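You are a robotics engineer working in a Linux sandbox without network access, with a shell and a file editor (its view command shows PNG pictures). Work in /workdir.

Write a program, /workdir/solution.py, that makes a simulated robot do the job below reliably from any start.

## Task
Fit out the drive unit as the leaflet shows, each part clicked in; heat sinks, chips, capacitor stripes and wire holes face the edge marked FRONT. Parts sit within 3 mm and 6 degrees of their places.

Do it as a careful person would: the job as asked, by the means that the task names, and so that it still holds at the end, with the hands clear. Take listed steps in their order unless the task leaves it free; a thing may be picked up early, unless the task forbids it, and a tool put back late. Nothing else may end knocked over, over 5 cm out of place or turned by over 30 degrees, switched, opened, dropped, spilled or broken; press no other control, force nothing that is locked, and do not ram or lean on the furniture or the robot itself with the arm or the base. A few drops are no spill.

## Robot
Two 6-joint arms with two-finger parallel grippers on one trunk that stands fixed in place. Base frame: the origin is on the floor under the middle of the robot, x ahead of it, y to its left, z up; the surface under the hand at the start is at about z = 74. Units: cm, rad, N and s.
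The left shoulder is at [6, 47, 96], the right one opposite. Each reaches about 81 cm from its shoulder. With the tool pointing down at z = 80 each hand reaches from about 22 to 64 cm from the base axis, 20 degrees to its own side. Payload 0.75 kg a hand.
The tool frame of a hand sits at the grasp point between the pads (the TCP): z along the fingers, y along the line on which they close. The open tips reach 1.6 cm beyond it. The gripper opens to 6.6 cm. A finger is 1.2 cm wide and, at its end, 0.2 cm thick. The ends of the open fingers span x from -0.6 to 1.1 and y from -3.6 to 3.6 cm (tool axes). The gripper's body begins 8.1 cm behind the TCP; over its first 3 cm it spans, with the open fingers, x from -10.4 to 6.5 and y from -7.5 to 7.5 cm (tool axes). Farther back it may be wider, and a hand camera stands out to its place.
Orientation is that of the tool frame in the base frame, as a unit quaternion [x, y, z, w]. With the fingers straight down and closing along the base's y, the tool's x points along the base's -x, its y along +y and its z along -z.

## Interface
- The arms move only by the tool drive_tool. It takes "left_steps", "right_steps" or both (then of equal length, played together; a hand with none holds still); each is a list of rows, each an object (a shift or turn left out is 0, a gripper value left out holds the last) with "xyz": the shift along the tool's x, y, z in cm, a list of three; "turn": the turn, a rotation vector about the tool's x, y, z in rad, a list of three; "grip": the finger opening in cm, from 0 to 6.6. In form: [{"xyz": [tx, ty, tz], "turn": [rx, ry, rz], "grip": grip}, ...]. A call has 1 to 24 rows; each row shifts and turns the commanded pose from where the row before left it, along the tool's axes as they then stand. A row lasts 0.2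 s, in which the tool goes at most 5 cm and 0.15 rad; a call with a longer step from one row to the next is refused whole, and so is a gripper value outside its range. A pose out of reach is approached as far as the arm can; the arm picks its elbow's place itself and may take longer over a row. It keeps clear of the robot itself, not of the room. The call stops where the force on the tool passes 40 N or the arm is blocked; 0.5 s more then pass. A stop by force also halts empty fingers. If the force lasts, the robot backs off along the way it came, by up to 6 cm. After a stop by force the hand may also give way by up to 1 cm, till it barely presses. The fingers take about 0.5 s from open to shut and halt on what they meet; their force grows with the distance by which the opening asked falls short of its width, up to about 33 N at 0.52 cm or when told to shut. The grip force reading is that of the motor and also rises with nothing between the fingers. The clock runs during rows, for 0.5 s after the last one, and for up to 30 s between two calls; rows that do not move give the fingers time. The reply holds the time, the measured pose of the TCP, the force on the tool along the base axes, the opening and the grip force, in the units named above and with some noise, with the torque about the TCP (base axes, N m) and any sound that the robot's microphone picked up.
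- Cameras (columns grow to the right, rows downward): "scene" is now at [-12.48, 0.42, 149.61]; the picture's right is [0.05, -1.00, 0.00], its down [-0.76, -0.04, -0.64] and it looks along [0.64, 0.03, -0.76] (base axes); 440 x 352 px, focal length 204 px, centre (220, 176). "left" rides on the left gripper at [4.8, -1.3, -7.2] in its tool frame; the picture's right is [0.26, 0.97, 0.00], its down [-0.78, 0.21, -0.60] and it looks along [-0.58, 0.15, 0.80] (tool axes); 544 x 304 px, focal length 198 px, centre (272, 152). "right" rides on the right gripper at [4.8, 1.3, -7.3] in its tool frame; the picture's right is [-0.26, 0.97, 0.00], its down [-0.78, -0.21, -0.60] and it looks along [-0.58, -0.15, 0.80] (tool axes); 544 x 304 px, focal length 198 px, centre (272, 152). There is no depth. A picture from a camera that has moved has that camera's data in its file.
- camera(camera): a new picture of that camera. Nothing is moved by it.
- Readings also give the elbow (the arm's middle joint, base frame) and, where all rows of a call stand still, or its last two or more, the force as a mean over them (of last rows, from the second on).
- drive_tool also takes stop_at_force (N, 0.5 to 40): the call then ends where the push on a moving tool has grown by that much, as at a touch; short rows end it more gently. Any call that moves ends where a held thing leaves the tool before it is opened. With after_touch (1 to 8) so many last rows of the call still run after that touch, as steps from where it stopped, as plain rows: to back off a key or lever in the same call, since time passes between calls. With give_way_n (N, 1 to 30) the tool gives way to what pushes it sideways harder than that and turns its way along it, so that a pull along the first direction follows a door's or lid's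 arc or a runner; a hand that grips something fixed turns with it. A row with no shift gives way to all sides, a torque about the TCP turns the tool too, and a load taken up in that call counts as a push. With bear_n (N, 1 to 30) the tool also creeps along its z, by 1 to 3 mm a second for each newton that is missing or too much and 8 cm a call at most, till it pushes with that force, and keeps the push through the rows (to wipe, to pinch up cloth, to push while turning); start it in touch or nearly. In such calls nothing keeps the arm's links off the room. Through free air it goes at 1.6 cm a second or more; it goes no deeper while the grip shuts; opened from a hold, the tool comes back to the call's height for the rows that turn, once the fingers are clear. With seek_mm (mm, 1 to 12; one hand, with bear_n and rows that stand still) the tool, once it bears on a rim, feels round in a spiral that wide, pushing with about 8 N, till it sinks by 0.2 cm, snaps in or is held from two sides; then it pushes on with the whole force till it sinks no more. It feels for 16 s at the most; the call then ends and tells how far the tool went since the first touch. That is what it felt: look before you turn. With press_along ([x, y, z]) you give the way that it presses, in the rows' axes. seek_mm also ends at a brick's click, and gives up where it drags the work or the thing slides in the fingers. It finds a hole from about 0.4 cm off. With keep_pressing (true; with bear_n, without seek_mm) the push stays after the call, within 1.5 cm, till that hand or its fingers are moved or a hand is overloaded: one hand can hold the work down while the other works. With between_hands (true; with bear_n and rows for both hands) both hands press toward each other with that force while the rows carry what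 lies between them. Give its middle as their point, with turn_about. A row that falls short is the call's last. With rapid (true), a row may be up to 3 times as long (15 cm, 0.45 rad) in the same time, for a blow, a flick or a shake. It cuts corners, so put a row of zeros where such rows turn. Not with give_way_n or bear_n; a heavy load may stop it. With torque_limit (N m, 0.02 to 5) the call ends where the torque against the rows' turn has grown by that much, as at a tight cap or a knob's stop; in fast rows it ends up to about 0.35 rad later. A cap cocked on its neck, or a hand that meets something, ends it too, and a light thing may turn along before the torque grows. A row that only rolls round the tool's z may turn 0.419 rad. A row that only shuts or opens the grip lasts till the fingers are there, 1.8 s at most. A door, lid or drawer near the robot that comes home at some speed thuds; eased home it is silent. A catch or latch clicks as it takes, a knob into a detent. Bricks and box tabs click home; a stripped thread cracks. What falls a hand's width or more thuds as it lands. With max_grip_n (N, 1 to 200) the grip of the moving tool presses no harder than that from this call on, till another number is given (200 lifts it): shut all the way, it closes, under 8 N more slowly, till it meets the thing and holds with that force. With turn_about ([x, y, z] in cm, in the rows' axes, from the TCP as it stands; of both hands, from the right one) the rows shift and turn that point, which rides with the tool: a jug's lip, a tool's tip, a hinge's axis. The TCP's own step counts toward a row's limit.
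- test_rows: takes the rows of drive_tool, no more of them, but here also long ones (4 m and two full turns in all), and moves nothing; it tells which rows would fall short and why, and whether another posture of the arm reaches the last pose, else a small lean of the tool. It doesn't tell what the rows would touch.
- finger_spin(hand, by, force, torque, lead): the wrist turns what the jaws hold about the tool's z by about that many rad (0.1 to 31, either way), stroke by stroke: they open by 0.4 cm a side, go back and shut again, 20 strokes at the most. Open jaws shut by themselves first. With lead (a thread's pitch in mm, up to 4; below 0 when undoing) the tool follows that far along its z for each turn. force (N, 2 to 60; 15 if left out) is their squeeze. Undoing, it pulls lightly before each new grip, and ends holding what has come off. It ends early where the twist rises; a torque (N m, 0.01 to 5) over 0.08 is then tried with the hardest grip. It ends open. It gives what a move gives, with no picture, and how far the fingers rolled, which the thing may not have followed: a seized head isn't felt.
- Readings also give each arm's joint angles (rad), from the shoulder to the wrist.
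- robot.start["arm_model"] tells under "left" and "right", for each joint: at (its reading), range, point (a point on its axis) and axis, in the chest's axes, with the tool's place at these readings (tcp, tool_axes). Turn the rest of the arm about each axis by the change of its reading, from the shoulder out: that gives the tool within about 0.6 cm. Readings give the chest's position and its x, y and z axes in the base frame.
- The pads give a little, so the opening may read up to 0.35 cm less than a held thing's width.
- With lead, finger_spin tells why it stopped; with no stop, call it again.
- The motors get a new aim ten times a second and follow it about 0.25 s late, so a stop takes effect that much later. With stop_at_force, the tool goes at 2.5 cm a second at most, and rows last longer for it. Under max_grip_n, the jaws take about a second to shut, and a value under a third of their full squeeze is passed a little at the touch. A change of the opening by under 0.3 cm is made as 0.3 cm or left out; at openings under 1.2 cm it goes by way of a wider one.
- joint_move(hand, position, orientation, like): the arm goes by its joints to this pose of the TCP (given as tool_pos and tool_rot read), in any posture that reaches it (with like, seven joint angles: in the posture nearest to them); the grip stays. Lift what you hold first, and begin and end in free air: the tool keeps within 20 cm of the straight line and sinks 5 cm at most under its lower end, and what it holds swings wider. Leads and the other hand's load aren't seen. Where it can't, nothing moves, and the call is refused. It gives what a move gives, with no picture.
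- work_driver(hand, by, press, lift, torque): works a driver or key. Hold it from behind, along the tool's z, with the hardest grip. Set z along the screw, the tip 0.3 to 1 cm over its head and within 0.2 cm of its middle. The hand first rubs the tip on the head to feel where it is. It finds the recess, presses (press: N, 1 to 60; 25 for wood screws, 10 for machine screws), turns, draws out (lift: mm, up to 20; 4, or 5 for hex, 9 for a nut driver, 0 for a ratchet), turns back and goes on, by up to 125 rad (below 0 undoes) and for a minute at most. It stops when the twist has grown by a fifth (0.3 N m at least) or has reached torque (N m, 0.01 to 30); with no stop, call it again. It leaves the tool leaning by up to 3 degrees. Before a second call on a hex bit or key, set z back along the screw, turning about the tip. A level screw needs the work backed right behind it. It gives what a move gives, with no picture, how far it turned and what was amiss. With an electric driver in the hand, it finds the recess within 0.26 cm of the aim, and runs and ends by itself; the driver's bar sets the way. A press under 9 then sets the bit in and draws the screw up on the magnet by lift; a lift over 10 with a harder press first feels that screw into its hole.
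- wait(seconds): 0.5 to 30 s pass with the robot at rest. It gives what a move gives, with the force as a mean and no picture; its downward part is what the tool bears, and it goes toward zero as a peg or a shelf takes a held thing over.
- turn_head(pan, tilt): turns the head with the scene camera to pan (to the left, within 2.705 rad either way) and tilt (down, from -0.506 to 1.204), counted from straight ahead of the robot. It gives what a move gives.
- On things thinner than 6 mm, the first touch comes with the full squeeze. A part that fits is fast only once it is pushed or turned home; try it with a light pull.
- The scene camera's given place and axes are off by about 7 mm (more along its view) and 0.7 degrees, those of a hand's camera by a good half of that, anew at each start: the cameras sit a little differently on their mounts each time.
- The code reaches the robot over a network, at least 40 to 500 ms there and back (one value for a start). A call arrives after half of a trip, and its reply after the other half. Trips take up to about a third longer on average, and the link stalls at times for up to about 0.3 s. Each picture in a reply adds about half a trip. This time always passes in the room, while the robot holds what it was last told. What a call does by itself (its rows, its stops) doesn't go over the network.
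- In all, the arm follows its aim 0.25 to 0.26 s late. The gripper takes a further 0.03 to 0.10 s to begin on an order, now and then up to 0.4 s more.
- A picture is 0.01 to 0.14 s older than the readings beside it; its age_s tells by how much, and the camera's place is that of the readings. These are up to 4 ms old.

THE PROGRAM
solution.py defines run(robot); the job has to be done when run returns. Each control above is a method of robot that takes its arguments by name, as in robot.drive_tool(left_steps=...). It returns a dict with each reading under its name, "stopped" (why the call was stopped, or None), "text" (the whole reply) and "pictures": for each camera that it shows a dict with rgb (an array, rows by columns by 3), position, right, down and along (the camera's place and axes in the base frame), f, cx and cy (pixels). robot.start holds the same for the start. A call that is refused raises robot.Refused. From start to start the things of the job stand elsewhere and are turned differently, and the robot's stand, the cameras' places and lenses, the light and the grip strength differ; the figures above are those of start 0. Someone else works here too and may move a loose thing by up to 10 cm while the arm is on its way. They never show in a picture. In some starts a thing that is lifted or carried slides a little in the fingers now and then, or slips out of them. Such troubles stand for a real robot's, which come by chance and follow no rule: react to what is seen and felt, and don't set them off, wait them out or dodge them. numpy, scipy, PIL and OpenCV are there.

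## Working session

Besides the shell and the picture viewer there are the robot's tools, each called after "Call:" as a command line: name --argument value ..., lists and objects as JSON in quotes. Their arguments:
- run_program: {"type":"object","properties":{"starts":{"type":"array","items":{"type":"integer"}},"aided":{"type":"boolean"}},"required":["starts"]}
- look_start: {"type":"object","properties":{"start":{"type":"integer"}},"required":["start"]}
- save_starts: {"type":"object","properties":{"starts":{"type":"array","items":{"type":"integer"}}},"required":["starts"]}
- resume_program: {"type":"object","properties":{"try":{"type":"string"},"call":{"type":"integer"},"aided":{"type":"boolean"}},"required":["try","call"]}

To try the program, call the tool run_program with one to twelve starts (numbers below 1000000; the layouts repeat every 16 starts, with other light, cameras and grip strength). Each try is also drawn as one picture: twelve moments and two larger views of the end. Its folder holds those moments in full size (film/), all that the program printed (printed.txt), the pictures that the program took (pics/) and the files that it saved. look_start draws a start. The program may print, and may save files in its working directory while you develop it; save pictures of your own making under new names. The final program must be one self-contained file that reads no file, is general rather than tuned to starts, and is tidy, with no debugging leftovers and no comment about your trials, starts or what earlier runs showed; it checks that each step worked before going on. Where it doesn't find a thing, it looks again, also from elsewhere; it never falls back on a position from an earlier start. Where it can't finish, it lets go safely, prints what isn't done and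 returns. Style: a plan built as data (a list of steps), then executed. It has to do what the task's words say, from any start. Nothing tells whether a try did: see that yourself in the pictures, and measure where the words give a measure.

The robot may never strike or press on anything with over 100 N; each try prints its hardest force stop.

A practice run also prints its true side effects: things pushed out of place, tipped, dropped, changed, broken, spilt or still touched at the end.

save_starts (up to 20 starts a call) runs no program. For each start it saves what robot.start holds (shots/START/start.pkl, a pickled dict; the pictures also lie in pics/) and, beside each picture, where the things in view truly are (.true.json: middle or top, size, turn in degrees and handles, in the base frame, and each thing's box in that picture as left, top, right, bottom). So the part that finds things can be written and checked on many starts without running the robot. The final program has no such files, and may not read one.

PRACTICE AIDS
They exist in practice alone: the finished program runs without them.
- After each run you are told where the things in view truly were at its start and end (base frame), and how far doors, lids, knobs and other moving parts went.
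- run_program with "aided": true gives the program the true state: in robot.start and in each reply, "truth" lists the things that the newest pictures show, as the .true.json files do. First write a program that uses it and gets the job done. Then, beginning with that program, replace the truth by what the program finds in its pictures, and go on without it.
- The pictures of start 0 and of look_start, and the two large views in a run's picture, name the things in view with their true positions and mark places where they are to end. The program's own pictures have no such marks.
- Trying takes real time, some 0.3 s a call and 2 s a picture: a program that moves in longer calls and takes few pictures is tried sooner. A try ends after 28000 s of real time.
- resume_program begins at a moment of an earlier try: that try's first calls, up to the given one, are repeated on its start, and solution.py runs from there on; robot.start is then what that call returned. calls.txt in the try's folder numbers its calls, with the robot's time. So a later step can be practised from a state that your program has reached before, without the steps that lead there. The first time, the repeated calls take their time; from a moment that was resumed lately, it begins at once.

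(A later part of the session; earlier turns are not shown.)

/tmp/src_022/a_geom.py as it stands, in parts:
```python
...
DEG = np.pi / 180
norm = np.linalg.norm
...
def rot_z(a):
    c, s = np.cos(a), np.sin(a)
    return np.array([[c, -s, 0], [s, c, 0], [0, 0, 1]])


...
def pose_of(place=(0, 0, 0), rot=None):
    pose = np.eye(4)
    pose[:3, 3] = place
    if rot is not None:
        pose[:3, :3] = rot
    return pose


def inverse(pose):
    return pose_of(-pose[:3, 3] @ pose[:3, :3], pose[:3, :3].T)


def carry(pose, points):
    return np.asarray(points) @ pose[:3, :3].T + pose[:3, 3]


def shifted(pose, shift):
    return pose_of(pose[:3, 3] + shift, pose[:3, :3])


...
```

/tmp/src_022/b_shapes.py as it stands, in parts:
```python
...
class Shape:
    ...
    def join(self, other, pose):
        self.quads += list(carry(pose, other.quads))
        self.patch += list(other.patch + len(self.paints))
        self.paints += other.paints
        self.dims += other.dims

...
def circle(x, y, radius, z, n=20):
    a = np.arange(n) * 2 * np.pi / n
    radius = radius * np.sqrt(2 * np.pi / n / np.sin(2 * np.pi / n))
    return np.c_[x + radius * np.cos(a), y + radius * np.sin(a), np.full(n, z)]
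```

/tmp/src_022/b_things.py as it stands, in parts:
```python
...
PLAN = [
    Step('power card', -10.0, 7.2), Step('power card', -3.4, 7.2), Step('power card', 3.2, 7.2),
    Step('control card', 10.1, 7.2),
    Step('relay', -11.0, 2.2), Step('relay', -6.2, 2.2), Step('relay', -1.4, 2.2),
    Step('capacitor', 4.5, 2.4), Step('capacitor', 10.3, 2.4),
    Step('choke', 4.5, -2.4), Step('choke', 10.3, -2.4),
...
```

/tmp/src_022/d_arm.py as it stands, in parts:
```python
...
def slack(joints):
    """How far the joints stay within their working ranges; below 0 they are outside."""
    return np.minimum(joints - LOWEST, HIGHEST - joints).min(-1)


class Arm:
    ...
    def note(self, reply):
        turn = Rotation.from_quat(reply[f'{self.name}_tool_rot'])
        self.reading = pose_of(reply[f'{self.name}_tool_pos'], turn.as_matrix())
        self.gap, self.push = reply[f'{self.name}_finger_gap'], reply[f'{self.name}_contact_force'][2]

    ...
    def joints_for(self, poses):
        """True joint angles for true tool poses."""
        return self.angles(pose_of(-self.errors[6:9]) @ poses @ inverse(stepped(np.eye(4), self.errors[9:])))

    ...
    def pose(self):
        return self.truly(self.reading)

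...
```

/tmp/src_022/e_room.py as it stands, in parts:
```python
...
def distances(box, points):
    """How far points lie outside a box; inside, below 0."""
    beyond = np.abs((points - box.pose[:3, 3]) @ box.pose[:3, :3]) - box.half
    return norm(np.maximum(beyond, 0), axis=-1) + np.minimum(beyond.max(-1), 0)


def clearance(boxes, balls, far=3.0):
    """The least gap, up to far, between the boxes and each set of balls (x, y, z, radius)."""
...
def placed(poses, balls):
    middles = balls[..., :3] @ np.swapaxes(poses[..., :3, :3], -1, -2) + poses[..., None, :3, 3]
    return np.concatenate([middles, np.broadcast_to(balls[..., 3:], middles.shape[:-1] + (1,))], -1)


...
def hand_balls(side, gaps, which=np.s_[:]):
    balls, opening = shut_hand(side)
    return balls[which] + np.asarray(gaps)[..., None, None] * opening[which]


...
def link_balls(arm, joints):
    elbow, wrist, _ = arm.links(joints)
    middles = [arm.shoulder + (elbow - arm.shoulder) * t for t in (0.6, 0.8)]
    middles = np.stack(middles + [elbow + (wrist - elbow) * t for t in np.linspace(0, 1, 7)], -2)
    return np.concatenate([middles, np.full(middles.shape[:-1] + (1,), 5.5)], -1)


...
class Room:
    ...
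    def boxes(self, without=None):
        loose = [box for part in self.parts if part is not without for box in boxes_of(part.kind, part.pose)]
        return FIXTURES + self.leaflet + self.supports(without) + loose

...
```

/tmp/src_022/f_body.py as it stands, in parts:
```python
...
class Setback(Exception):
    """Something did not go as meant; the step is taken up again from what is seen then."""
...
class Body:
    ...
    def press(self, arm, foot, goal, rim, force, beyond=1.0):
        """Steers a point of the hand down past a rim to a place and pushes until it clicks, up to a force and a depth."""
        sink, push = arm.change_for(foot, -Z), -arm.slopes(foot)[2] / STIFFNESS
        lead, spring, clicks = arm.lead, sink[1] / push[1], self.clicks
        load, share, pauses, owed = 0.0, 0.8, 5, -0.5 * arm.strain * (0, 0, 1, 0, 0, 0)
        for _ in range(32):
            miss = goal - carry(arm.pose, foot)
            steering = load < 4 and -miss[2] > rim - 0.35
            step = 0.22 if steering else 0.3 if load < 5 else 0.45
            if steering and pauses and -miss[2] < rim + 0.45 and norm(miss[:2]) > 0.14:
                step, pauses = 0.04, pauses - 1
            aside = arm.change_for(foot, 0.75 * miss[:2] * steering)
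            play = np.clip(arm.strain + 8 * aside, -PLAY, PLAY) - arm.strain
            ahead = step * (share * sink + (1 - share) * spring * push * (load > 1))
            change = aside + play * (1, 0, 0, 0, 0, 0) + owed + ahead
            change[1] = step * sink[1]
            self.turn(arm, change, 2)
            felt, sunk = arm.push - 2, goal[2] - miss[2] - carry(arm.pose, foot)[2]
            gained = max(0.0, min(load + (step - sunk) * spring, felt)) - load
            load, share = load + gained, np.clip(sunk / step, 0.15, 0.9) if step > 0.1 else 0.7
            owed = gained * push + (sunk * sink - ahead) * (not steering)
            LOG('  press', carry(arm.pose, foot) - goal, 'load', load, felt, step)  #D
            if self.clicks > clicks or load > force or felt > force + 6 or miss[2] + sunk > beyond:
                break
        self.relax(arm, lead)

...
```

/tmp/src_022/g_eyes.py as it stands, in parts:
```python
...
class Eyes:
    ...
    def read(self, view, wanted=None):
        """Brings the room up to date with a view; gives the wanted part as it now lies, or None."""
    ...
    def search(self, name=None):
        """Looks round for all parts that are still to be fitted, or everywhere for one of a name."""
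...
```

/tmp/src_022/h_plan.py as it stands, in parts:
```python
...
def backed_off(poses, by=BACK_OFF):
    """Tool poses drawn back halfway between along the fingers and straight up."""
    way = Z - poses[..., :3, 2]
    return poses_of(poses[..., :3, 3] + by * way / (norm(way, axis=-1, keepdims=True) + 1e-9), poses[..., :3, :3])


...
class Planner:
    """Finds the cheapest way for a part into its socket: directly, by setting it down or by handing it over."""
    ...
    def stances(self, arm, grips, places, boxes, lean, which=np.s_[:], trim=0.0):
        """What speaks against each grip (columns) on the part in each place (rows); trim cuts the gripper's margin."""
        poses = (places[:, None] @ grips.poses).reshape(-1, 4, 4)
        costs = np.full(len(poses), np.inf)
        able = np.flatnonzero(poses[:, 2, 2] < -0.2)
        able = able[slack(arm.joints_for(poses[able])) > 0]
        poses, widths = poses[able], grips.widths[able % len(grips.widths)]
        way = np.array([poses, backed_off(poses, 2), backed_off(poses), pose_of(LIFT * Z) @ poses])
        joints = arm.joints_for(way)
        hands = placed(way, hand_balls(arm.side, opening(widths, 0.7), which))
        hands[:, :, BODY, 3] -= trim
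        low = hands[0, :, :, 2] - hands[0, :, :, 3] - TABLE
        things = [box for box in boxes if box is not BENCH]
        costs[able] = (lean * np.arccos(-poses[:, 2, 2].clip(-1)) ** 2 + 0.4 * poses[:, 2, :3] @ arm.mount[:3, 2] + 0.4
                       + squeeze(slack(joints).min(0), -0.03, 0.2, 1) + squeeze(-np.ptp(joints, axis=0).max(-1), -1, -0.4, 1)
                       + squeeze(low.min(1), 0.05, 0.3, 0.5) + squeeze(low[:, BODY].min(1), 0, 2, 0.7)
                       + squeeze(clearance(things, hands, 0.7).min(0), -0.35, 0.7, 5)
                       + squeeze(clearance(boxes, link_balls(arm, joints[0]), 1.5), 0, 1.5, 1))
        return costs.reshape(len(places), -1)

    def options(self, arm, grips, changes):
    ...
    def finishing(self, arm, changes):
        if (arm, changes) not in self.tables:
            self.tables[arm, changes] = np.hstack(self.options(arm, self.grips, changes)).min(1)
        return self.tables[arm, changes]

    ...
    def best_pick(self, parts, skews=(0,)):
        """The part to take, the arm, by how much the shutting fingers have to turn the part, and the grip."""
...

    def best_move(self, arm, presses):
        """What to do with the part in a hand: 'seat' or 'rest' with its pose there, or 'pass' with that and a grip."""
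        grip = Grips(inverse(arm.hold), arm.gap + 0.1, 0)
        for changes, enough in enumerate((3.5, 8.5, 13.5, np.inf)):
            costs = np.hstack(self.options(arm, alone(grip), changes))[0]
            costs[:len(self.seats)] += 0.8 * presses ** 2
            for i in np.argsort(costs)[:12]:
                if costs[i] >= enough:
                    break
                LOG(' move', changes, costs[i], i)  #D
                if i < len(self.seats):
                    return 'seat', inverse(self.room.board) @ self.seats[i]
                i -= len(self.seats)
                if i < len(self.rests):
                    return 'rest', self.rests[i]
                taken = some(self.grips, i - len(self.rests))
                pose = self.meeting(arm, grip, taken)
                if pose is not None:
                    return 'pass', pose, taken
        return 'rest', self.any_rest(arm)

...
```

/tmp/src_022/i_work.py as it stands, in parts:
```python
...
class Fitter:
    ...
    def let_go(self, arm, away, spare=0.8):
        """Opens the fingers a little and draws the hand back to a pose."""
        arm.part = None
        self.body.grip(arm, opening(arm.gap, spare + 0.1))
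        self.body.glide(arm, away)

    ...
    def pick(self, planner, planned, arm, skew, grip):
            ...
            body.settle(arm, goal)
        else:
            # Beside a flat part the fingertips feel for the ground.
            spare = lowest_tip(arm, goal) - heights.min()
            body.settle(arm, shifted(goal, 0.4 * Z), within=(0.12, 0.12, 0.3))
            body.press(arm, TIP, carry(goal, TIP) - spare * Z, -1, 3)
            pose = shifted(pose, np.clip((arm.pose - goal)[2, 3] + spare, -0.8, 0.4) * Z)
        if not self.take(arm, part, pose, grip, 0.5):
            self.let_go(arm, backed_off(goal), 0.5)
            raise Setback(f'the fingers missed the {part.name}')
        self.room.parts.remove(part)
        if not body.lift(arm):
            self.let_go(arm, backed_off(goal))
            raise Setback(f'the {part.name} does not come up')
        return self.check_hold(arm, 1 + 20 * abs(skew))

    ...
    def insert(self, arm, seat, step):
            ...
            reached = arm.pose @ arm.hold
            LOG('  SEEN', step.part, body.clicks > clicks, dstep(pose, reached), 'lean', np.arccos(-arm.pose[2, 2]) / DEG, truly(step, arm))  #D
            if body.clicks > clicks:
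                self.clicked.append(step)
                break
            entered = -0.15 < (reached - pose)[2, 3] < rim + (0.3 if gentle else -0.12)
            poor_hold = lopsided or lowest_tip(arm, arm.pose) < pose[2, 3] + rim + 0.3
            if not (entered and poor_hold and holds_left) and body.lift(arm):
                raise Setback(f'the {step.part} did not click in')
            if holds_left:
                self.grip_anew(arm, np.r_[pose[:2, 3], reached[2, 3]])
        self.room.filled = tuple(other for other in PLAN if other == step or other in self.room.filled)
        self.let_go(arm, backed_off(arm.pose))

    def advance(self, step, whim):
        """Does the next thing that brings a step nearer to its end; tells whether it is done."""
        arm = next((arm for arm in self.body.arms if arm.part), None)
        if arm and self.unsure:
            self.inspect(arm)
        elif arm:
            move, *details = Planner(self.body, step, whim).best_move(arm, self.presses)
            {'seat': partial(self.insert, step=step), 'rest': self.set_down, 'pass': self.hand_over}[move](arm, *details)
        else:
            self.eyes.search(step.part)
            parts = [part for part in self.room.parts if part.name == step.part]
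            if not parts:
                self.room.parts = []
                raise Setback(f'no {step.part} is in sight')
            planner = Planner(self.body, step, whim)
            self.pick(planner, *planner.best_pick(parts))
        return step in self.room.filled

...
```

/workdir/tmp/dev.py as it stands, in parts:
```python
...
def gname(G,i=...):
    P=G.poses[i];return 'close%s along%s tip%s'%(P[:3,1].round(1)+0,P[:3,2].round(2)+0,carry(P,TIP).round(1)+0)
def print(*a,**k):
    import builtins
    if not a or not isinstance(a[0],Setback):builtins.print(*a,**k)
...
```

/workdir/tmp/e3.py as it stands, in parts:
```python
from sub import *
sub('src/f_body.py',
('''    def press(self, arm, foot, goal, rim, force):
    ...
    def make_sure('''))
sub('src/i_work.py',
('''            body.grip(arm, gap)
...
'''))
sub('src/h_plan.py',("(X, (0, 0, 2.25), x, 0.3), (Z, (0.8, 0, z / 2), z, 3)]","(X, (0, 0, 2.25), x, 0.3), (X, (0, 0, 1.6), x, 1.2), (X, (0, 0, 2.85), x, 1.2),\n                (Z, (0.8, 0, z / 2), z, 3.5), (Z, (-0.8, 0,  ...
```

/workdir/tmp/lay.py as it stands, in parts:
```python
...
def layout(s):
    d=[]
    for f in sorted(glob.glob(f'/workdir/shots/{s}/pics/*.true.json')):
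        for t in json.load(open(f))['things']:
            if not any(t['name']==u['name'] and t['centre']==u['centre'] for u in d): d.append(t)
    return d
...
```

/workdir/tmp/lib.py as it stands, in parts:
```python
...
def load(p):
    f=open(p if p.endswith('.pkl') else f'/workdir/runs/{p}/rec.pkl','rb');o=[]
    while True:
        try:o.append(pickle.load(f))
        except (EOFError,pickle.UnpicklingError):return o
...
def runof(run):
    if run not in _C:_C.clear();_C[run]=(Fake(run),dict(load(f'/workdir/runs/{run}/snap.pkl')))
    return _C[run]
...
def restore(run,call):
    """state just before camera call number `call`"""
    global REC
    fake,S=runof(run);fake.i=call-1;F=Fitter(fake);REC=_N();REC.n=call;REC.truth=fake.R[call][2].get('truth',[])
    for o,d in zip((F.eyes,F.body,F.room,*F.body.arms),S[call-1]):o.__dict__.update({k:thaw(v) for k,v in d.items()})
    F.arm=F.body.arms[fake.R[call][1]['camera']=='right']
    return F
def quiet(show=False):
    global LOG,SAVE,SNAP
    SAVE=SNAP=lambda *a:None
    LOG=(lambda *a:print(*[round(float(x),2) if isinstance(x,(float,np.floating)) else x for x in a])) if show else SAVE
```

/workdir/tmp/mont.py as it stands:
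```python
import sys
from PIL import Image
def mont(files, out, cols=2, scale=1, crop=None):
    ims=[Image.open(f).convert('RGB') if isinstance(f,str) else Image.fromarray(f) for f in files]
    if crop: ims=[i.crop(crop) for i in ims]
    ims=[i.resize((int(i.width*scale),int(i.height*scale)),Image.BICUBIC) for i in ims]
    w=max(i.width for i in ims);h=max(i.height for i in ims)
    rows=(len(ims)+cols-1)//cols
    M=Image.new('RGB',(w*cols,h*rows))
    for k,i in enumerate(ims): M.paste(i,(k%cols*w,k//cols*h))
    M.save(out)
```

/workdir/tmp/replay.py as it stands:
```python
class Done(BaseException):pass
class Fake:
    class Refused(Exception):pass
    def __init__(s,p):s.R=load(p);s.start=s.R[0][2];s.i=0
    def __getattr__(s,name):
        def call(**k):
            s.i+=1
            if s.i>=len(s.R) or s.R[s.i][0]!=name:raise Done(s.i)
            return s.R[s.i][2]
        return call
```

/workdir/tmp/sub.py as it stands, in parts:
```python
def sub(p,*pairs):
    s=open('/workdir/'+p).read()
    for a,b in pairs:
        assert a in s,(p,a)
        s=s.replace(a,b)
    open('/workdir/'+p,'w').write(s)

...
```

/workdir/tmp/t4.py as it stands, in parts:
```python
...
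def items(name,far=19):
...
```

View /workdir/tmp/a.png

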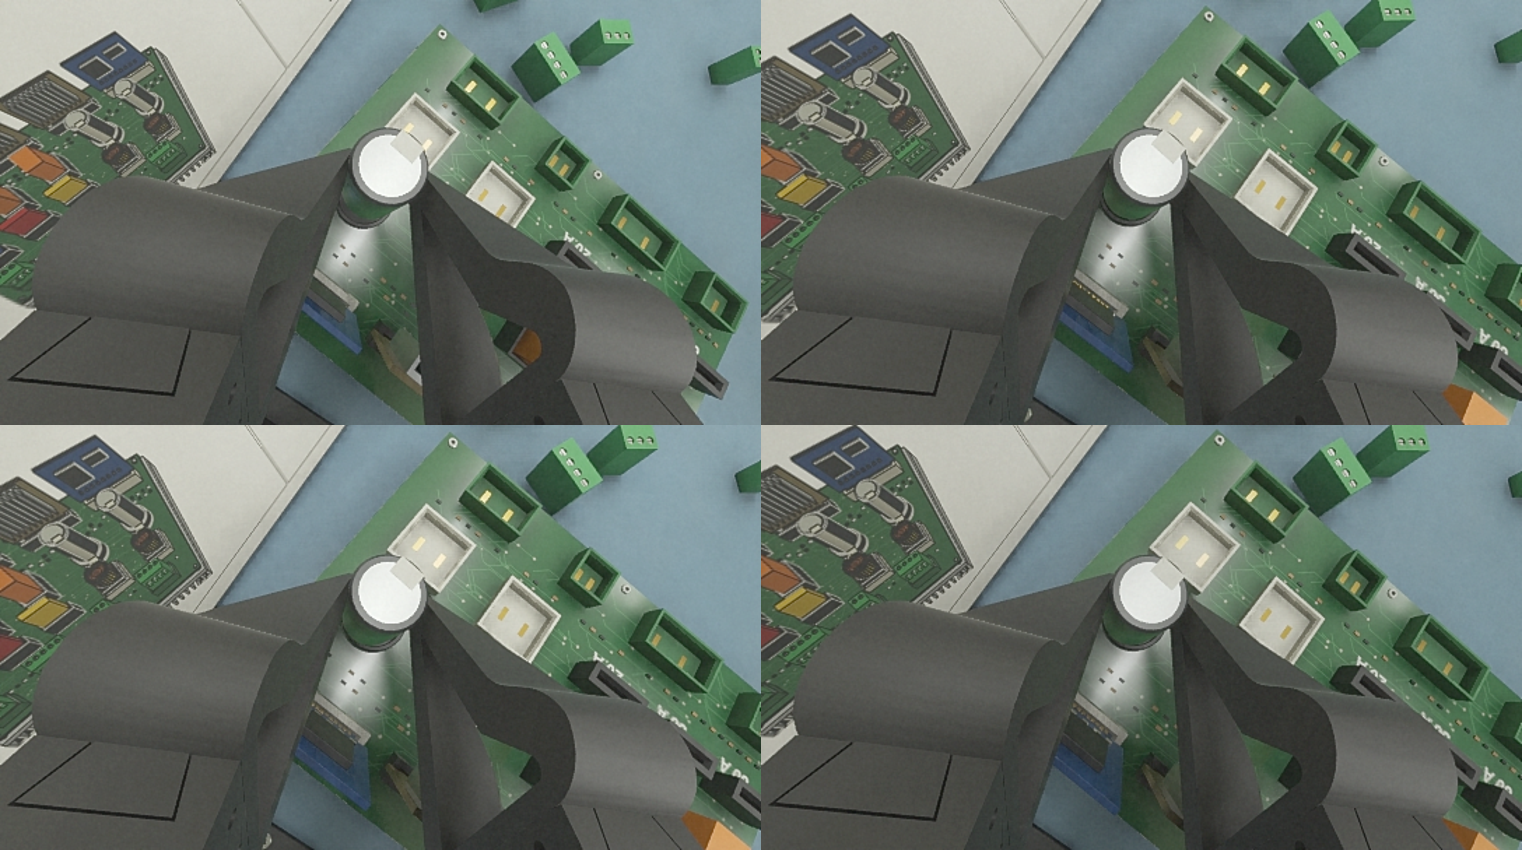

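```bash
cd /workdir && sed -n 24,77p src/e_room.py; sed -n 103,195p src/e_room.py; cat > tmp/f2.py <<'E'
exec(open('/workdir/tmp/lib.py').read())
quiet()
run='022_start67'
F=restore(run,356);a=F.arm;step=PLAN[8]
R=runof(run)[0].R
for n in (357,358,360,364,369,385,397,437,450):
    a.note(R[n][2]);balls=placed(a.pose,hand_balls(a.side,a.gap))
    best=min(((distances(b,balls[:,:3])-balls[:,3]).min(),(distances(b,balls[:,:3])-balls[:,3]).argmin(),i) for i,b in enumerate(F.room.boxes()))
    b=F.room.boxes()[best[2]]
    lb=link_balls(a,a.joints)
    print(n,np.round(best,2),hand_balls(a.side,a.gap)[best[1]],carry(inverse(F.room.board),b.pose[:3,3]),b.half,clearance(F.room.boxes(),lb),R[n][2]['left_contact_force'],R[n][2]['left_moment'],a.joints)
E
python3 tmp/f2.py
```

```text
BENCH = box_of(np.eye(4), (-50, -150, 0), (150, 150, TABLE))
STAND = box_of(np.eye(4), (-40, -70, 60), (16.8, 70, 84))
# The stand with the margin that the robot keeps from it, its posts, and the limits of the bench to both sides.
FIXTURES = [box_of(np.eye(4), (-40, -70, 0), (18.1, 70, 84.5))]
FIXTURES += [box_of(pose_of((x, y, 0)), (-6, -6, 80), (6, 6, top)) for x, y, top in ((6, 47, 100), (6, -47, 100), (-12, 0, 155))]
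FIXTURES += [box_of(pose_of((0, y, 0)), (-50, -20, 0), (150, 20, 200)) for y in (-83, 83)]
CLUTTER = box_of(np.eye(4), (-50, -150, 0), (150, 150, TABLE + 4))


def distances(box, points):
    """How far points lie outside a box; inside, below 0."""
    beyond = np.abs((points - box.pose[:3, 3]) @ box.pose[:3, :3]) - box.half
    return norm(np.maximum(beyond, 0), axis=-1) + np.minimum(beyond.max(-1), 0)


def clearance(boxes, balls, far=3.0):
    """The least gap, up to far, between the boxes and each set of balls (x, y, z, radius)."""
    flat = balls.reshape(-1, 4)
    gaps = np.full(len(flat), far)
    low, high = (np.ascontiguousarray((flat[:, :3] + sign * (flat[:, 3:] + far)).T) for sign in (-1, 1))
    for box in boxes:
        middle, extent = box.pose[:3, 3:], (np.abs(box.pose[:3, :3]) @ box.half)[:, None]
        near = np.flatnonzero(((low < middle + extent) & (high > middle - extent)).all(0))
        gaps[near] = np.minimum(gaps[near], distances(box, flat[near, :3]) - flat[near, 3])
    return gaps.reshape(balls.shape[:-1]).min(-1, initial=far)


def gap_between(balls, others):
    """The least gap between each set of balls and one other set."""
    return (cdist(balls.reshape(-1, 4)[:, :3], others[:, :3]) - others[:, 3] - balls.reshape(-1, 4)[:, 3:]).reshape(
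        balls.shape[:-2] + (-1,)).min(-1)


def placed(poses, balls):
    middles = balls[..., :3] @ np.swapaxes(poses[..., :3, :3], -1, -2) + poses[..., None, :3, 3]
    return np.concatenate([middles, np.broadcast_to(balls[..., 3:], middles.shape[:-1] + (1,))], -1)


@lru_cache(None)
def shut_hand(side):
    """Balls that cover the gripper, with a margin round its body but none at the fingertips, and how they open."""
    balls = [(x, 0, z, 3.9, 0) for x in (-8.3, -4.5) for z in (-11.2, -13.5)]
    balls += [(0, y, -10.4, 3.4, 0) for y in (-5.6, -2.8, 0, 2.8, 5.6)]
    balls += [(5.2, -1.4 * side, -8.6, 2.1, 0), (3.5, -0.8 * side, -11.5, 2.8, 0), (0, 0, -14, 4.2, 0), (0, 0, -17, 4.2, 0)]
    loops = finger_loops(0, 1)
    for loop in [loops[0] + (loops[1] - loops[0]) * t for t in (0, 0.25, 0.5, 0.75, 1, 1.3)] + loops[2:10:2]:
        points = np.vstack([loop, (loop[0] + loop[1]) / 2, (loop[2] + loop[3]) / 2])
        balls += [(x, y * finger, z, 0.05 * (1.6 - z), finger / 2) for x, y, z in points for finger in (1, -1)]
    return np.array(balls)[:, :4], np.array(balls)[:, 4:] * (0, 1, 0, 0)


BODY, TIPS = np.s_[:13], np.s_[13:85]


class Part:
    """A loose part with its pose and the information on that pose."""

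    def __init__(self, name, pose, info):
        self.name, self.pose, self.info = name, pose, info
        self.kind, self.shape = KINDS[name], KINDS[name].shape
        self.score, self.rivals, self.looks, self.sunk, self.hopeless = 0.0, [], 0, 0.0, False

    @property
    def middle(self):
        return carry(self.pose, self.shape.middle)

    def turned(self, angle):
        return pose_of(self.middle, rot_z(angle)) @ pose_of(-self.middle) @ self.pose

    def like(self, other, angle, height=0.35):
        return (self.name == other.name and abs(self.middle[2] - other.middle[2]) < height
                and min(apart(pose, other.pose)[1] for pose in self.pose @ twins_of(self.kind)) < angle)


class Room:
    """What is known about the things on the bench."""

    def __init__(self):
        self.board = self.tray = None
        self.leaflet, self.parts, self.filled = [], [], ()

    def supports(self, without=None):
        """Boxes for what a part can lie on."""
        boxes = [BENCH]
        if self.tray is not None:
            boxes += [box_of(self.tray, (-x, -10.8, 0), (x, 10.8, z)) for x, z in ((10.6, 1.3), (11.9, 0.4))]
        if self.board is not None:
            boxes.append(box_of(self.board, (-13.9, -9.65, 0), (13.9, 9.65, PCB)))
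            for step in PLAN:
                kind, seat = KINDS[step.part], self.board @ seat_of(step)
                x, y = np.array(kind.socket.outer) / 2
                boxes.append(box_of(seat, (-x, -y, -0.2), (x, y, kind.socket.top - FLOOR)))
                if step in self.filled and step is not without:
                    boxes += boxes_of(kind, seat)
        return boxes

    def boxes(self, without=None):
        loose = [box for part in self.parts if part is not without for box in boxes_of(part.kind, part.pose)]
        return FIXTURES + self.leaflet + self.supports(without) + loose

    def heights(self, places):
        """The height of the support at each place."""
        tops = np.full(len(places), TABLE)
        for box in self.supports():
            over = (np.abs((places - box.pose[:3, 3]) @ box.pose[:3, :2]) < box.half[:2]).all(1)
            tops = np.maximum(tops, over * (box.pose[2, 3] + box.half[2]))
        return tops

    def lying(self, name, pose):
        """A part at a rough pose; it may lean where its support is uneven."""
        kind = KINDS[name]
        middle = kind.shape.middle
        uneven = np.ptp(self.heights(carry(pose, middle + 1.1 * (part_balls(kind.shape)[:, :3] - middle)))) > 0.1
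        lean = 0.2 if uneven or kind.sort == 'card' else 0.008
        info = belief(pose[:3, :3], (0.6, 0.6, 0.4 if uneven else 0.2), (lean, lean, 0.2))
        if kind.sort == 'card' and pose[2, 2] > 0.9:
            info = belief(np.eye(3), (0.6, 0.6, 0.2), (0.02, 0.005, 0.2))
        about = adjoint(pose_of(-middle))
        return Part(name, pose, about.T @ info @ about)

    def add(self, part):
        """Lists a part as resting on its support, and keeps how much lower it was seen."""
        corners = carry(part.pose, part.shape.quads.reshape(-1, 3))
        sunk = (np.minimum(self.heights(corners), self.heights(0.6 * corners + 0.4 * part.middle)) - corners[:, 2]).max()
        if part.kind.sort == 'card' and part.pose[2, 2] > 0.9:
            sunk = TABLE + SLOT_FLOOR - part.pose[2, 3]
        part.sunk = sunk if abs(sunk) < 1.2 else 0.0
        for rival in part.rivals:
            rival.pose = shifted(rival.pose, part.sunk * Z)
        self.parts.append(part)

    def off_board(self, places):
        """How far places lie beside the board."""
        return distances(box_of(self.board, (-14, -10, -50), (14, 10, 50)), places)

    def shape(self):
        shape = Shape()
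        shape.cap(oblong(50, 0, (200, 300), TABLE), 'mat')
        shape.band(*(carry(self.board, oblong(0, 0, size, z)) for size, z in (((28.5, 20), 0), ((27.7, 19.2), 1))), 'fin')
        shape.join(board_shape(self.filled), self.board)
        if self.tray is not None:
            shape.join(TRAY, self.tray)
        for part in self.parts:
            shape.join(part.shape, part.pose)
        return shape.done()


357 [ 0.18 92.   21.  ] [-1.55 -2.92 -2.4   0.2 ] [10.1   7.2   5.18] [3.06 0.12 2.58] 3.0 [0.7, -1.3, 2.9] [0.14, 0.18, -0.11] [-0.59  1.27  0.63 -0.66  0.64 -2.17]
358 [ 0.02 92.   21.  ] [-1.55 -2.92 -2.4   0.2 ] [10.1   7.2   5.18] [3.06 0.12 2.58] 3.0 [3.5, -1.3, 2.6] [0.16, 0.14, -0.15] [-0.59  1.27  0.63 -0.67  0.63 -2.16]
360 [-0.04 92.   21.  ] [-1.55 -2.92 -2.4   0.2 ] [10.1   7.2   5.18] [3.06 0.12 2.58] 3.0 [-0.5, -0.3, 5.8] [0.23, -0.31, 0.15] [-0.58  1.27  0.63 -0.68  0.63 -2.15]
364 [-0.11 92.   21.  ] [-1.55 -2.92 -2.4   0.2 ] [10.1   7.2   5.18] [3.06 0.12 2.58] 3.0 [0.3, 0.4, 14.6] [0.55, -0.23, 0.03] [-0.58  1.27  0.63 -0.67  0.64 -2.13]
369 [-0.17 92.   21.  ] [-1.55 -2.92 -2.4   0.2 ] [10.1   7.2   5.18] [3.06 0.12 2.58] 3.0 [6.4, -3.4, 27.3] [1.04, -0.2, -0.16] [-0.58  1.27  0.64 -0.66  0.63 -2.12]
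385 [-0.12 92.   21.  ] [-1.55 -2.92 -2.4   0.2 ] [10.1   7.2   5.18] [3.06 0.12 2.58] 3.0 [-5.7, 2.7, 4.4] [0.19, 0.15, -0.1] [-0.59  1.28  0.62 -0.66  0.64 -2.18]
397 [-0.28 80.   22.  ] [-1.34 -2.67 -1.78  0.17] [10.1   7.06  6.05] [2.46 0.26 1.52] 3.0 [-0.3, 0.9, 30.6] [1.26, -0.49, 0.19] [-0.58  1.28  0.63 -0.66  0.63 -2.13]
437 [-0.12 92.   21.  ] [-1.55 -2.92 -2.4   0.2 ] [10.1   7.2   5.18] [3.06 0.12 2.58] 3.0 [-3.2, 3.4, 2.9] [0.15, 0.15, -0.15] [-0.59  1.27  0.63 -0.64  0.63 -2.2 ]
450 [-0.15 80.   22.  ] [-1.34 -2.67 -1.78  0.17] [10.1   7.06  6.05] [2.46 0.26 1.52] 3.0 [-1.0, 0.9, 26.3] [1.05, -0.47, 0.21] [-0.59  1.27  0.64 -0.64  0.61 -2.17]
```

```bash
cd /workdir && cat > tmp/f3.py <<'E'
import re,glob,sys,numpy as np
rim={'card':.9,'relay':1.3,'capacitor':.75,'choke':.6,'fuse':1.2,'block':.8}
rows=[]
for f in sorted(sum([glob.glob(f'runs/{r}_*/log.txt') for r in sys.argv[1:]],[])):
    P=[]
    for l in open(f):
        if ' over ' in l:P=[]
        m=re.search(r'press \[(.*?)\] load (\S+)',l)
        if m:P.append([*map(float,m[1].split()),float(m[2])])
        m=re.search(r'SEEN (.*?) (True|False).*lean (\S+)',l)
        if m and P:
            P=np.array(P);r=rim[m[1].split()[-1]]
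            hi=P[P[:,3]>9]
            z=(hi[:,2].max()-r) if len(hi) else -9
            rows.append((m[2],z))
            if z>-.2 and 'start67' not in f or m[2]=='False' and 'start67' not in f and 'control' not in m[1]:print(f[5:-8],l.split()[0],m[1],m[2],'z-rim at >9N %.2f'%z,'end %.2f'%(P[-1,2]-r),'lean',m[3])
            P=[]
print(len(rows),sum(r[0]=='True' for r in rows))
E
python3 tmp/f3.py 019 020 021 022
```

```text
019_start34 283 relay False z-rim at >9N -0.71 end -1.12 lean 50.89
019_start34 316 relay False z-rim at >9N -0.49 end -0.58 lean 56.87
019_start34 352 relay False z-rim at >9N -0.61 end -1.25 lean 56.95
019_start34 383 relay False z-rim at >9N -1.29 end -1.34 lean 58.08
019_start34 525 capacitor False z-rim at >9N -0.23 end -1.01 lean 9.17
019_start35 75 power card False z-rim at >9N -0.06 end -0.87 lean 1.42
019_start37 171 power card False z-rim at >9N -0.59 end -0.98 lean 48.92
019_start41 455 choke True z-rim at >9N -0.13 end -0.57 lean 7.82
019_start42 589 yellow fuse False z-rim at >9N 0.21 end 0.18 lean 3.67
019_start44 163 power card False z-rim at >9N -0.35 end -0.92 lean 50.06
019_start44 274 control card False z-rim at >9N -0.01 end -0.19 lean 33.37
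019_start44 302 control card False z-rim at >9N 0.08 end -0.25 lean 30.15
019_start44 332 control card False z-rim at >9N 0.06 end -0.01 lean 15.84
019_start44 446 control card False z-rim at >9N 0.10 end -0.29 lean 25.6
019_start44 478 control card False z-rim at >9N -0.09 end -0.67 lean 11.21
019_start44 833 blue fuse False z-rim at >9N -0.69 end -0.88 lean 50.77
019_start47 323 capacitor False z-rim at >9N -0.18 end -0.72 lean 2.22
021_start51 449 capacitor False z-rim at >9N -0.67 end -0.73 lean 38.6
021_start51 847 yellow fuse False z-rim at >9N -0.66 end -0.92 lean 51.17
021_start52 468 choke False z-rim at >9N -0.26 end -0.28 lean 29.65
021_start60 170 power card False z-rim at >9N -0.17 end -0.22 lean 46.0
021_start63 268 control card False z-rim at >9N -0.07 end -0.10 lean 4.86
022_start64 397 capacitor True z-rim at >9N -0.06 end -1.03 lean 3.59
022_start64 845 2-way terminal block False z-rim at >9N -0.23 end -0.52 lean 49.62
022_start65 399 capacitor True z-rim at >9N -0.15 end -0.75 lean 29.85
022_start68 688 3-way terminal block False z-rim at >9N -0.33 end -0.38 lean 31.54
022_start69 516 choke False z-rim at >9N -0.21 end -0.23 lean 1.67
685 635
```

```bash
cd /workdir && cat > tmp/e4.py <<'E'
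from sub import *
sub('src/e_room.py',
("""        balls += [(x, y * finger, z, 0.05 * (1.6 - z), finger / 2) for x, y, z in points for finger in (1, -1)]
""","""        balls += [(x, y * finger, z, 0.05 * (1.6 - z), finger / 2) for x, y, z in points for finger in (1, -1)]
    for loop, edge, finger in itertools.product(loops[1:5] + loops[6:7], (1, -1), (1, -1)):
        (x, y, z), (wide, thick, _) = loop.mean(0), np.ptp(loop, axis=0) / 2
        balls.append((x + edge * (wide - thick), y * finger, z, 1.4 * thick, finger / 2))
"""),
("""        self.leaflet, self.parts, self.filled = [], [], ()
""","""        self.leaflet, self.parts, self.filled = [], [], ()
        # Tool poses at which something has gone wrong in the present step.
        self.snags = []
"""))
sub('src/h_plan.py',
("""        return costs.reshape(len(places), -1)
""","""        for snag in self.room.snags:
            alike = (poses[:, :3, :3] * snag[:3, :3]).sum((1, 2)) - 2.5
            costs[able] += 3 * alike.clip(0) * (norm((poses - snag)[:, :3, 3], axis=1) < 2.5)
        return costs.reshape(len(places), -1)
"""),
("def best_move(self, arm, presses):","def best_move(self, arm):"),
("""            costs[:len(self.seats)] += 0.8 * presses ** 2
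""",""))
sub('src/f_body.py',
("""            if self.clicks > clicks or load > force or felt > force + 6 or miss[2] + sunk > beyond:
""","""            held_up = load > 10 and -miss[2] - sunk > rim + 0.15
            if self.clicks > clicks or held_up or load > force or felt > force + 6 or miss[2] + sunk > beyond:
"""))
sub('src/i_work.py',
(".best_move(arm, self.presses)",".best_move(arm)"),
("""            self.let_go(arm, backed_off(goal), 0.5)
""","""            self.room.snags.append(goal)
            self.let_go(arm, backed_off(goal), 0.5)
"""),
("""                raise Setback(f'the {step.part} did not click in')
""","""                self.room.snags.append(pose @ inverse(arm.hold))
                raise Setback(f'the {step.part} did not click in')
"""),
("""        self.room.filled = tuple(other for other in PLAN if other == step or other in self.room.filled)
""","""        self.room.filled = tuple(other for other in PLAN if other == step or other in self.room.filled)
        self.room.snags = []
"""))
E
PYTHONPATH=tmp python3 tmp/e4.py; cat > tmp/f4.py <<'E'
exec(open('/workdir/tmp/lib.py').read())
quiet(True)
F=restore('022_start67',343);step=PLAN[8]
pl=Planner(F.body,step)
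for a in F.body.arms:
    c=pl.finishing(a,0)
    for i in np.argsort(c)[:5]:
        P=pl.seats[0]@pl.grips.poses[i]
        print(a.name,round(c[i],2),gname(pl.grips,i),clearance(pl.boxes,placed(P,hand_balls(a.side,3.2))).round(2),slack(a.joints_for(P)).round(2))
pl.best_pick([p for p in F.room.parts if p.name=='capacitor'])
E
python3 tmp/f4.py
```

```text
left inf close[1. 0. 0.] along[ 0.  0. -1.] tip[0.  0.  2.1] 1.35 -0.36
left inf close[-1.  0.  0.] along[ 0.  0. -1.] tip[0.  0.  2.1] 1.35 -0.36
left inf close[1. 0. 0.] along[ 0.    0.13 -0.99] tip[0.  0.1 2.1] 1.29 -0.36
left inf close[-1.  0.  0.] along[ 0.    0.13 -0.99] tip[0.  0.1 2.1] 1.29 -0.36
left inf close[1. 0. 0.] along[ 0.    0.26 -0.97] tip[0.  0.1 2.1] 1.25 -0.36
right 7.06 close[-0.9  0.5  0. ] along[ 0.4   0.69 -0.61] tip[0.2 0.3 2.3] -0.25 0.03
right 8.15 close[-0.9  0.5  0. ] along[ 0.43  0.75 -0.5 ] tip[0.2 0.4 2.3] -0.31 0.05
right inf close[0. 0. 1.] along[ 0.87 -0.5   0.  ] tip[ 0.4 -0.3  2. ] -4.4 -0.43
right inf close[ 0.  0. -1.] along[ 0.87 -0.5   0.  ] tip[ 0.4 -0.3  2. ] -4.4 -0.43
right inf close[0. 0. 1.] along[ 0.92 -0.38  0.  ] tip[ 0.5 -0.2  2. ] -4.4 -0.44
 plan 2 10.92 pick 0.07 skew 0.0 right close[-1.  0.  0.] along[ 0.   -0.13 -0.99] tip[ 0.  -0.1  2.1]
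```

```bash
cd /workdir && cat tmp/lay.py | head -20; cat > tmp/f5.py <<'E'
exec(open('/workdir/tmp/lib.py').read())
quiet()
F=restore('022_start67',343)
for a in F.body.arms:a.errors=np.zeros(15)
for s in range(16):
    T=json.load(open(glob.glob(f'/workdir/shots/{s}/pics/*scene*.true.json')[0]))
    T=T['things'] if isinstance(T,dict) else T
    b=[t for t in T if t['name']=='drive unit'][0]
    F.room.board=pose_of((*b['centre'][:2],74),rot_z(b['yaw']*DEG));F.room.parts=[];F.room.tray=None;F.room.leaflet=[]
    o=[];far=0
    for i,step in enumerate(PLAN):
        F.room.filled=tuple(PLAN[:i]);pl=Planner(F.body,step)
        o.append(min(pl.finishing(a,0).min() for a in F.body.arms))
        far=max(far,min(norm((pl.seats[0][:3,3]-a.shoulder)[:2]) for a in F.body.arms))
    print(s,np.round(b['centre'][:2]),round(b['yaw']),'far %.0f'%far,' '.join('%.0f'%x for x in o))
E
python3 tmp/f5.py
```

```text
import json,glob
def layout(s):
    d=[]
    for f in sorted(glob.glob(f'/workdir/shots/{s}/pics/*.true.json')):
        for t in json.load(open(f))['things']:
            if not any(t['name']==u['name'] and t['centre']==u['centre'] for u in d): d.append(t)
    return d
if __name__=='__main__':
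  for s in range(16):
    d=layout(s)
    sh=lambda n:n.replace(' terminal block','').replace('capacitor','cap').replace('drive unit','B').replace('power card','pc').replace('control card','cc').replace(' fuse','F')
    print(s,len(d),'; '.join(f"{sh(t['name'])} {t['centre'][0]:.0f},{t['centre'][1]:.0f} {t['yaw']:.0f}"+(f" T{t['tilt']} z{t['foot_top_z'][1]-74:.1f}" if t['tilt']>3 else '') for t in sorted(d,key=lambda t:t['name']) if t['name']!='power card'))
0 [46. -5.] 83 far 65 0 0 0 0 0 0 0 0 0 1 0 0 0 0 0 0 1 2
1 [43. -3.] 3 far 66 0 0 0 1 0 0 0 0 1 0 1 0 0 0 0 0 0 0
2 [49. -5.] -90 far 68 1 2 1 0 0 1 1 0 0 0 0 0 0 0 0 0 0 0
3 [48.  2.] -4 far 69 0 0 0 1 0 0 0 1 2 1 2 0 0 1 0 0 1 2
4 [48. -8.] -87 far 65 1 1 0 0 0 1 0 0 0 0 0 0 0 0 0 0 0 0
5 [45. -5.] -90 far 65 1 1 0 0 0 1 0 0 0 0 0 0 0 0 0 0 0 0
6 [51. -3.] -165 far 72 1 1 0 0 6 3 1 0 0 0 0 3 2 1 2 1 1 0
7 [30. -4.] -89 far 55 0 0 0 0 0 0 0 0 0 0 0 0 0 0 0 0 0 0
8 [ 48. -10.] 2 far 69 0 0 1 2 0 0 0 0 1 0 1 0 0 0 0 0 0 0
9 [54.  0.] -89 far 71 2 6 7 3 0 1 2 1 0 1 0 0 0 1 0 0 1 0
10 [43. -5.] -108 far 65 1 0 0 0 0 0 0 0 0 0 0 0 0 0 0 0 0 0
11 [46. -0.] 37 far 69 0 0 0 0 0 0 0 0 0 1 1 0 0 0 0 0 1 2
12 [44. -5.] -90 far 64 1 1 0 0 0 0 0 0 0 0 0 0 0 0 0 0 0 0
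13 [51. -1.] -88 far 68 1 2 3 1 0 1 2 0 0 0 0 0 0 1 0 0 0 0
14 [50. -4.] -85 far 69 1 2 2 1 0 1 1 0 0 0 0 0 0 0 0 0 0 0
15 [39. -5.] -90 far 61 0 0 0 0 0 0 0 0 0 0 0 0 0 0 0 0 0 0
```

```bash
cd /workdir && cat > tmp/f4.py <<'E'
exec(open('/workdir/tmp/lib.py').read())
quiet(True)
F=restore('022_start67',343);step=PLAN[8]
print(F.room.board[:3,3],[a.errors for a in F.body.arms])
for k in range(2):
  pl=Planner(F.body,step)
  for a in F.body.arms:
    c=pl.finishing(a,0)
    for i in np.argsort(c)[:3]:
        P=pl.seats[0]@pl.grips.poses[i]
        if np.isfinite(c[i]):print(a.name,round(c[i],2),gname(pl.grips,i),clearance(pl.boxes,placed(P,hand_balls(a.side,3.2))).round(2),a.joints_for(P).round(2),a.joints_for(shifted(P,6*Z)).round(2))
  for a in F.body.arms:a.errors=np.zeros(15)
print(runof('022_start67')[0].R[0][2]['arm_model']['left'])
E
python3 tmp/f4.py | cut -c1-1500
```

```text
[50.64 -0.18 74.  ] [array([ 0.01, -0.  ,  0.  , -0.07,  0.01,  0.02,  0.52,  0.13,  0.16,  0.09, -0.  ,  0.14,  0.  , -0.  ,  0.  ]), array([-0.  ,  0.01,  0.  , -0.02, -0.01, -0.03, -0.36, -0.22,  0.32,  0.08,  0.04,  0.01,  0.  , -0.  , -0.  ])]
right 7.06 close[-0.9  0.5  0. ] along[ 0.4   0.69 -0.61] tip[0.2 0.3 2.3] -0.25 [ 0.65  1.35  0.58  0.69  0.41 -0.85] [ 0.65  1.25  0.59  0.57  0.49 -0.72]
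right 8.15 close[-0.9  0.5  0. ] along[ 0.43  0.75 -0.5 ] tip[0.2 0.4 2.3] -0.31 [ 0.64  1.33  0.71  1.3   0.3  -1.46] [ 0.64  1.21  0.74  1.05  0.34 -1.2 ]
right 6.42 close[ 0.9 -0.5  0. ] along[ 0.35  0.61 -0.71] tip[0.2 0.3 2.2] -0.24 [0.66 1.37 0.47 0.42 0.58 2.56] [0.66 1.28 0.46 0.36 0.68 2.63]
right 6.88 close[-0.9  0.5  0. ] along[ 0.4   0.69 -0.61] tip[0.2 0.3 2.3] -0.25 [ 0.65  1.32  0.63  0.73  0.39 -0.9 ] [ 0.65  1.21  0.64  0.6   0.47 -0.75]
right 8.19 close[-0.9  0.5  0. ] along[ 0.43  0.75 -0.5 ] tip[0.2 0.4 2.3] -0.31 [ 0.64  1.3   0.76  1.37  0.29 -1.54] [ 0.64  1.18  0.78  1.1   0.32 -1.25]
{'at': [0.88383, 0.1782, 0.0, 1.4837, 0.00122, 1.49016, 0.88244], 'range': [[-3.05433, 3.05433], [-1.81514, 1.22173], [0.0, 0.0], [0.03491, 3.10669], [-3.05433, 3.05433], [-1.8326, 2.19911], [-3.05433, 3.05433]], 'point': [[6.0, 47.0, -4.8], [6.0, 47.0, 0.0], [6.0, 47.0, 0.0], [13.09, 38.36, 28.47], [25.72, 22.96, 26.65], [32.03, 15.26, 25.74], [31.96, 15.33, 15.27]], 'axis': [[0.0, 0.0, -1.0], [0.7732, 0.6342, 0.0], [0.0, 0.0, 0.0], [0.7732, 0.6342, 0.0], [-0.6315, 0.77, 0.091], [0.7731, 0.6342, -0.0012], [0.0076, -0.0074, 0.9999]], 'slides': [False, False, False, False, False, False, False], 'tcp': [31.89, 15.4, 5.77], 'tool_axes': [[-1.0, 0.0006, 0.0068], [0.0006, 1.0, 0.0074], [-0.0068, 0.0074, -1.0]]}
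```

```bash
cd /workdir && cat > tmp/f6.py <<'E'
exec(open('/workdir/tmp/lib.py').read())
for p in sorted(sum([glob.glob(f'/workdir/runs/{r}_*/rec.pkl') for r in sys.argv[1:]],[])):
    R=load(p);last=None;o=[]
    for n,(name,k,r) in enumerate(R):
        b=[t for t in r.get('truth',[]) if t['name']=='drive unit']
        if b:
            v=np.r_[b[0]['centre'][:2],b[0]['yaw']]
            if last is not None and (norm((v-last)[:2])>.5 or abs(v[2]-last[2])>2):o.append((n,last,v))
            last=v
    if o:print(p[14:-8],o)
E
python3 tmp/f6.py 016 018 019 021 022
```

```text
019_start37 [(45, array([ 45.3,  -4.8, -90. ]), array([ 40.7,  -7.9, -89. ]))]
019_start38 [(9, array([  50.8,   -2.8, -165. ]), array([  43.6,   -3.8, -163. ]))]
022_start67 [(9, array([48.,  2., -4.]), array([50.7,  0.6, -4. ]))]
```

```bash
cd /workdir && cat > tmp/f7.py <<'E'
exec(open('/workdir/tmp/lib.py').read())
quiet()
import collections
D=collections.defaultdict(list)
im=np.full((900,1400,3),255,'uint8')
col={'relay':(255,140,0),'fuse':(220,0,0),'capacitor':(0,0,0),'choke':(140,70,20),'block':(0,170,0),'unit':(0,0,255)}
for s in range(16):
    d=layout(s);pc=[t for t in d if t['name']=='control card'][0]['centre']
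    for t in d:
        k=t['name'].split()[-1]
        if k in col:
            x,y=t['centre'][:2];D[k].append(min(np.hypot(x-6,y-47),np.hypot(x-6,y+47)))
            for ox,xx in ((350,x),(1050,x-pc[0]+47)):
                cv2.circle(im,(int(ox-6*y),int(700-8*xx)),5,col[k],-1 if t['tilt']<5 or k=='fuse' and t['tilt']>87 else 1)
for k,v in D.items():print(k,np.sort(v)[-8:].round())
cv2.imwrite('/workdir/tmp/a.png',im[:600,:,::-1])
E
python3 tmp/f7.py
```

```text
unit [58. 60. 61. 62. 62. 63. 64. 67.]
relay [64. 66. 66. 67. 67. 69. 72. 73.]
capacitor [54. 55. 56. 56. 58. 59. 62. 66.]
choke [57. 58. 59. 60. 63. 64. 67. 68.]
fuse [61. 62. 62. 64. 64. 68. 69. 71.]
block [56. 56. 58. 58. 60. 64. 68. 69.]
```

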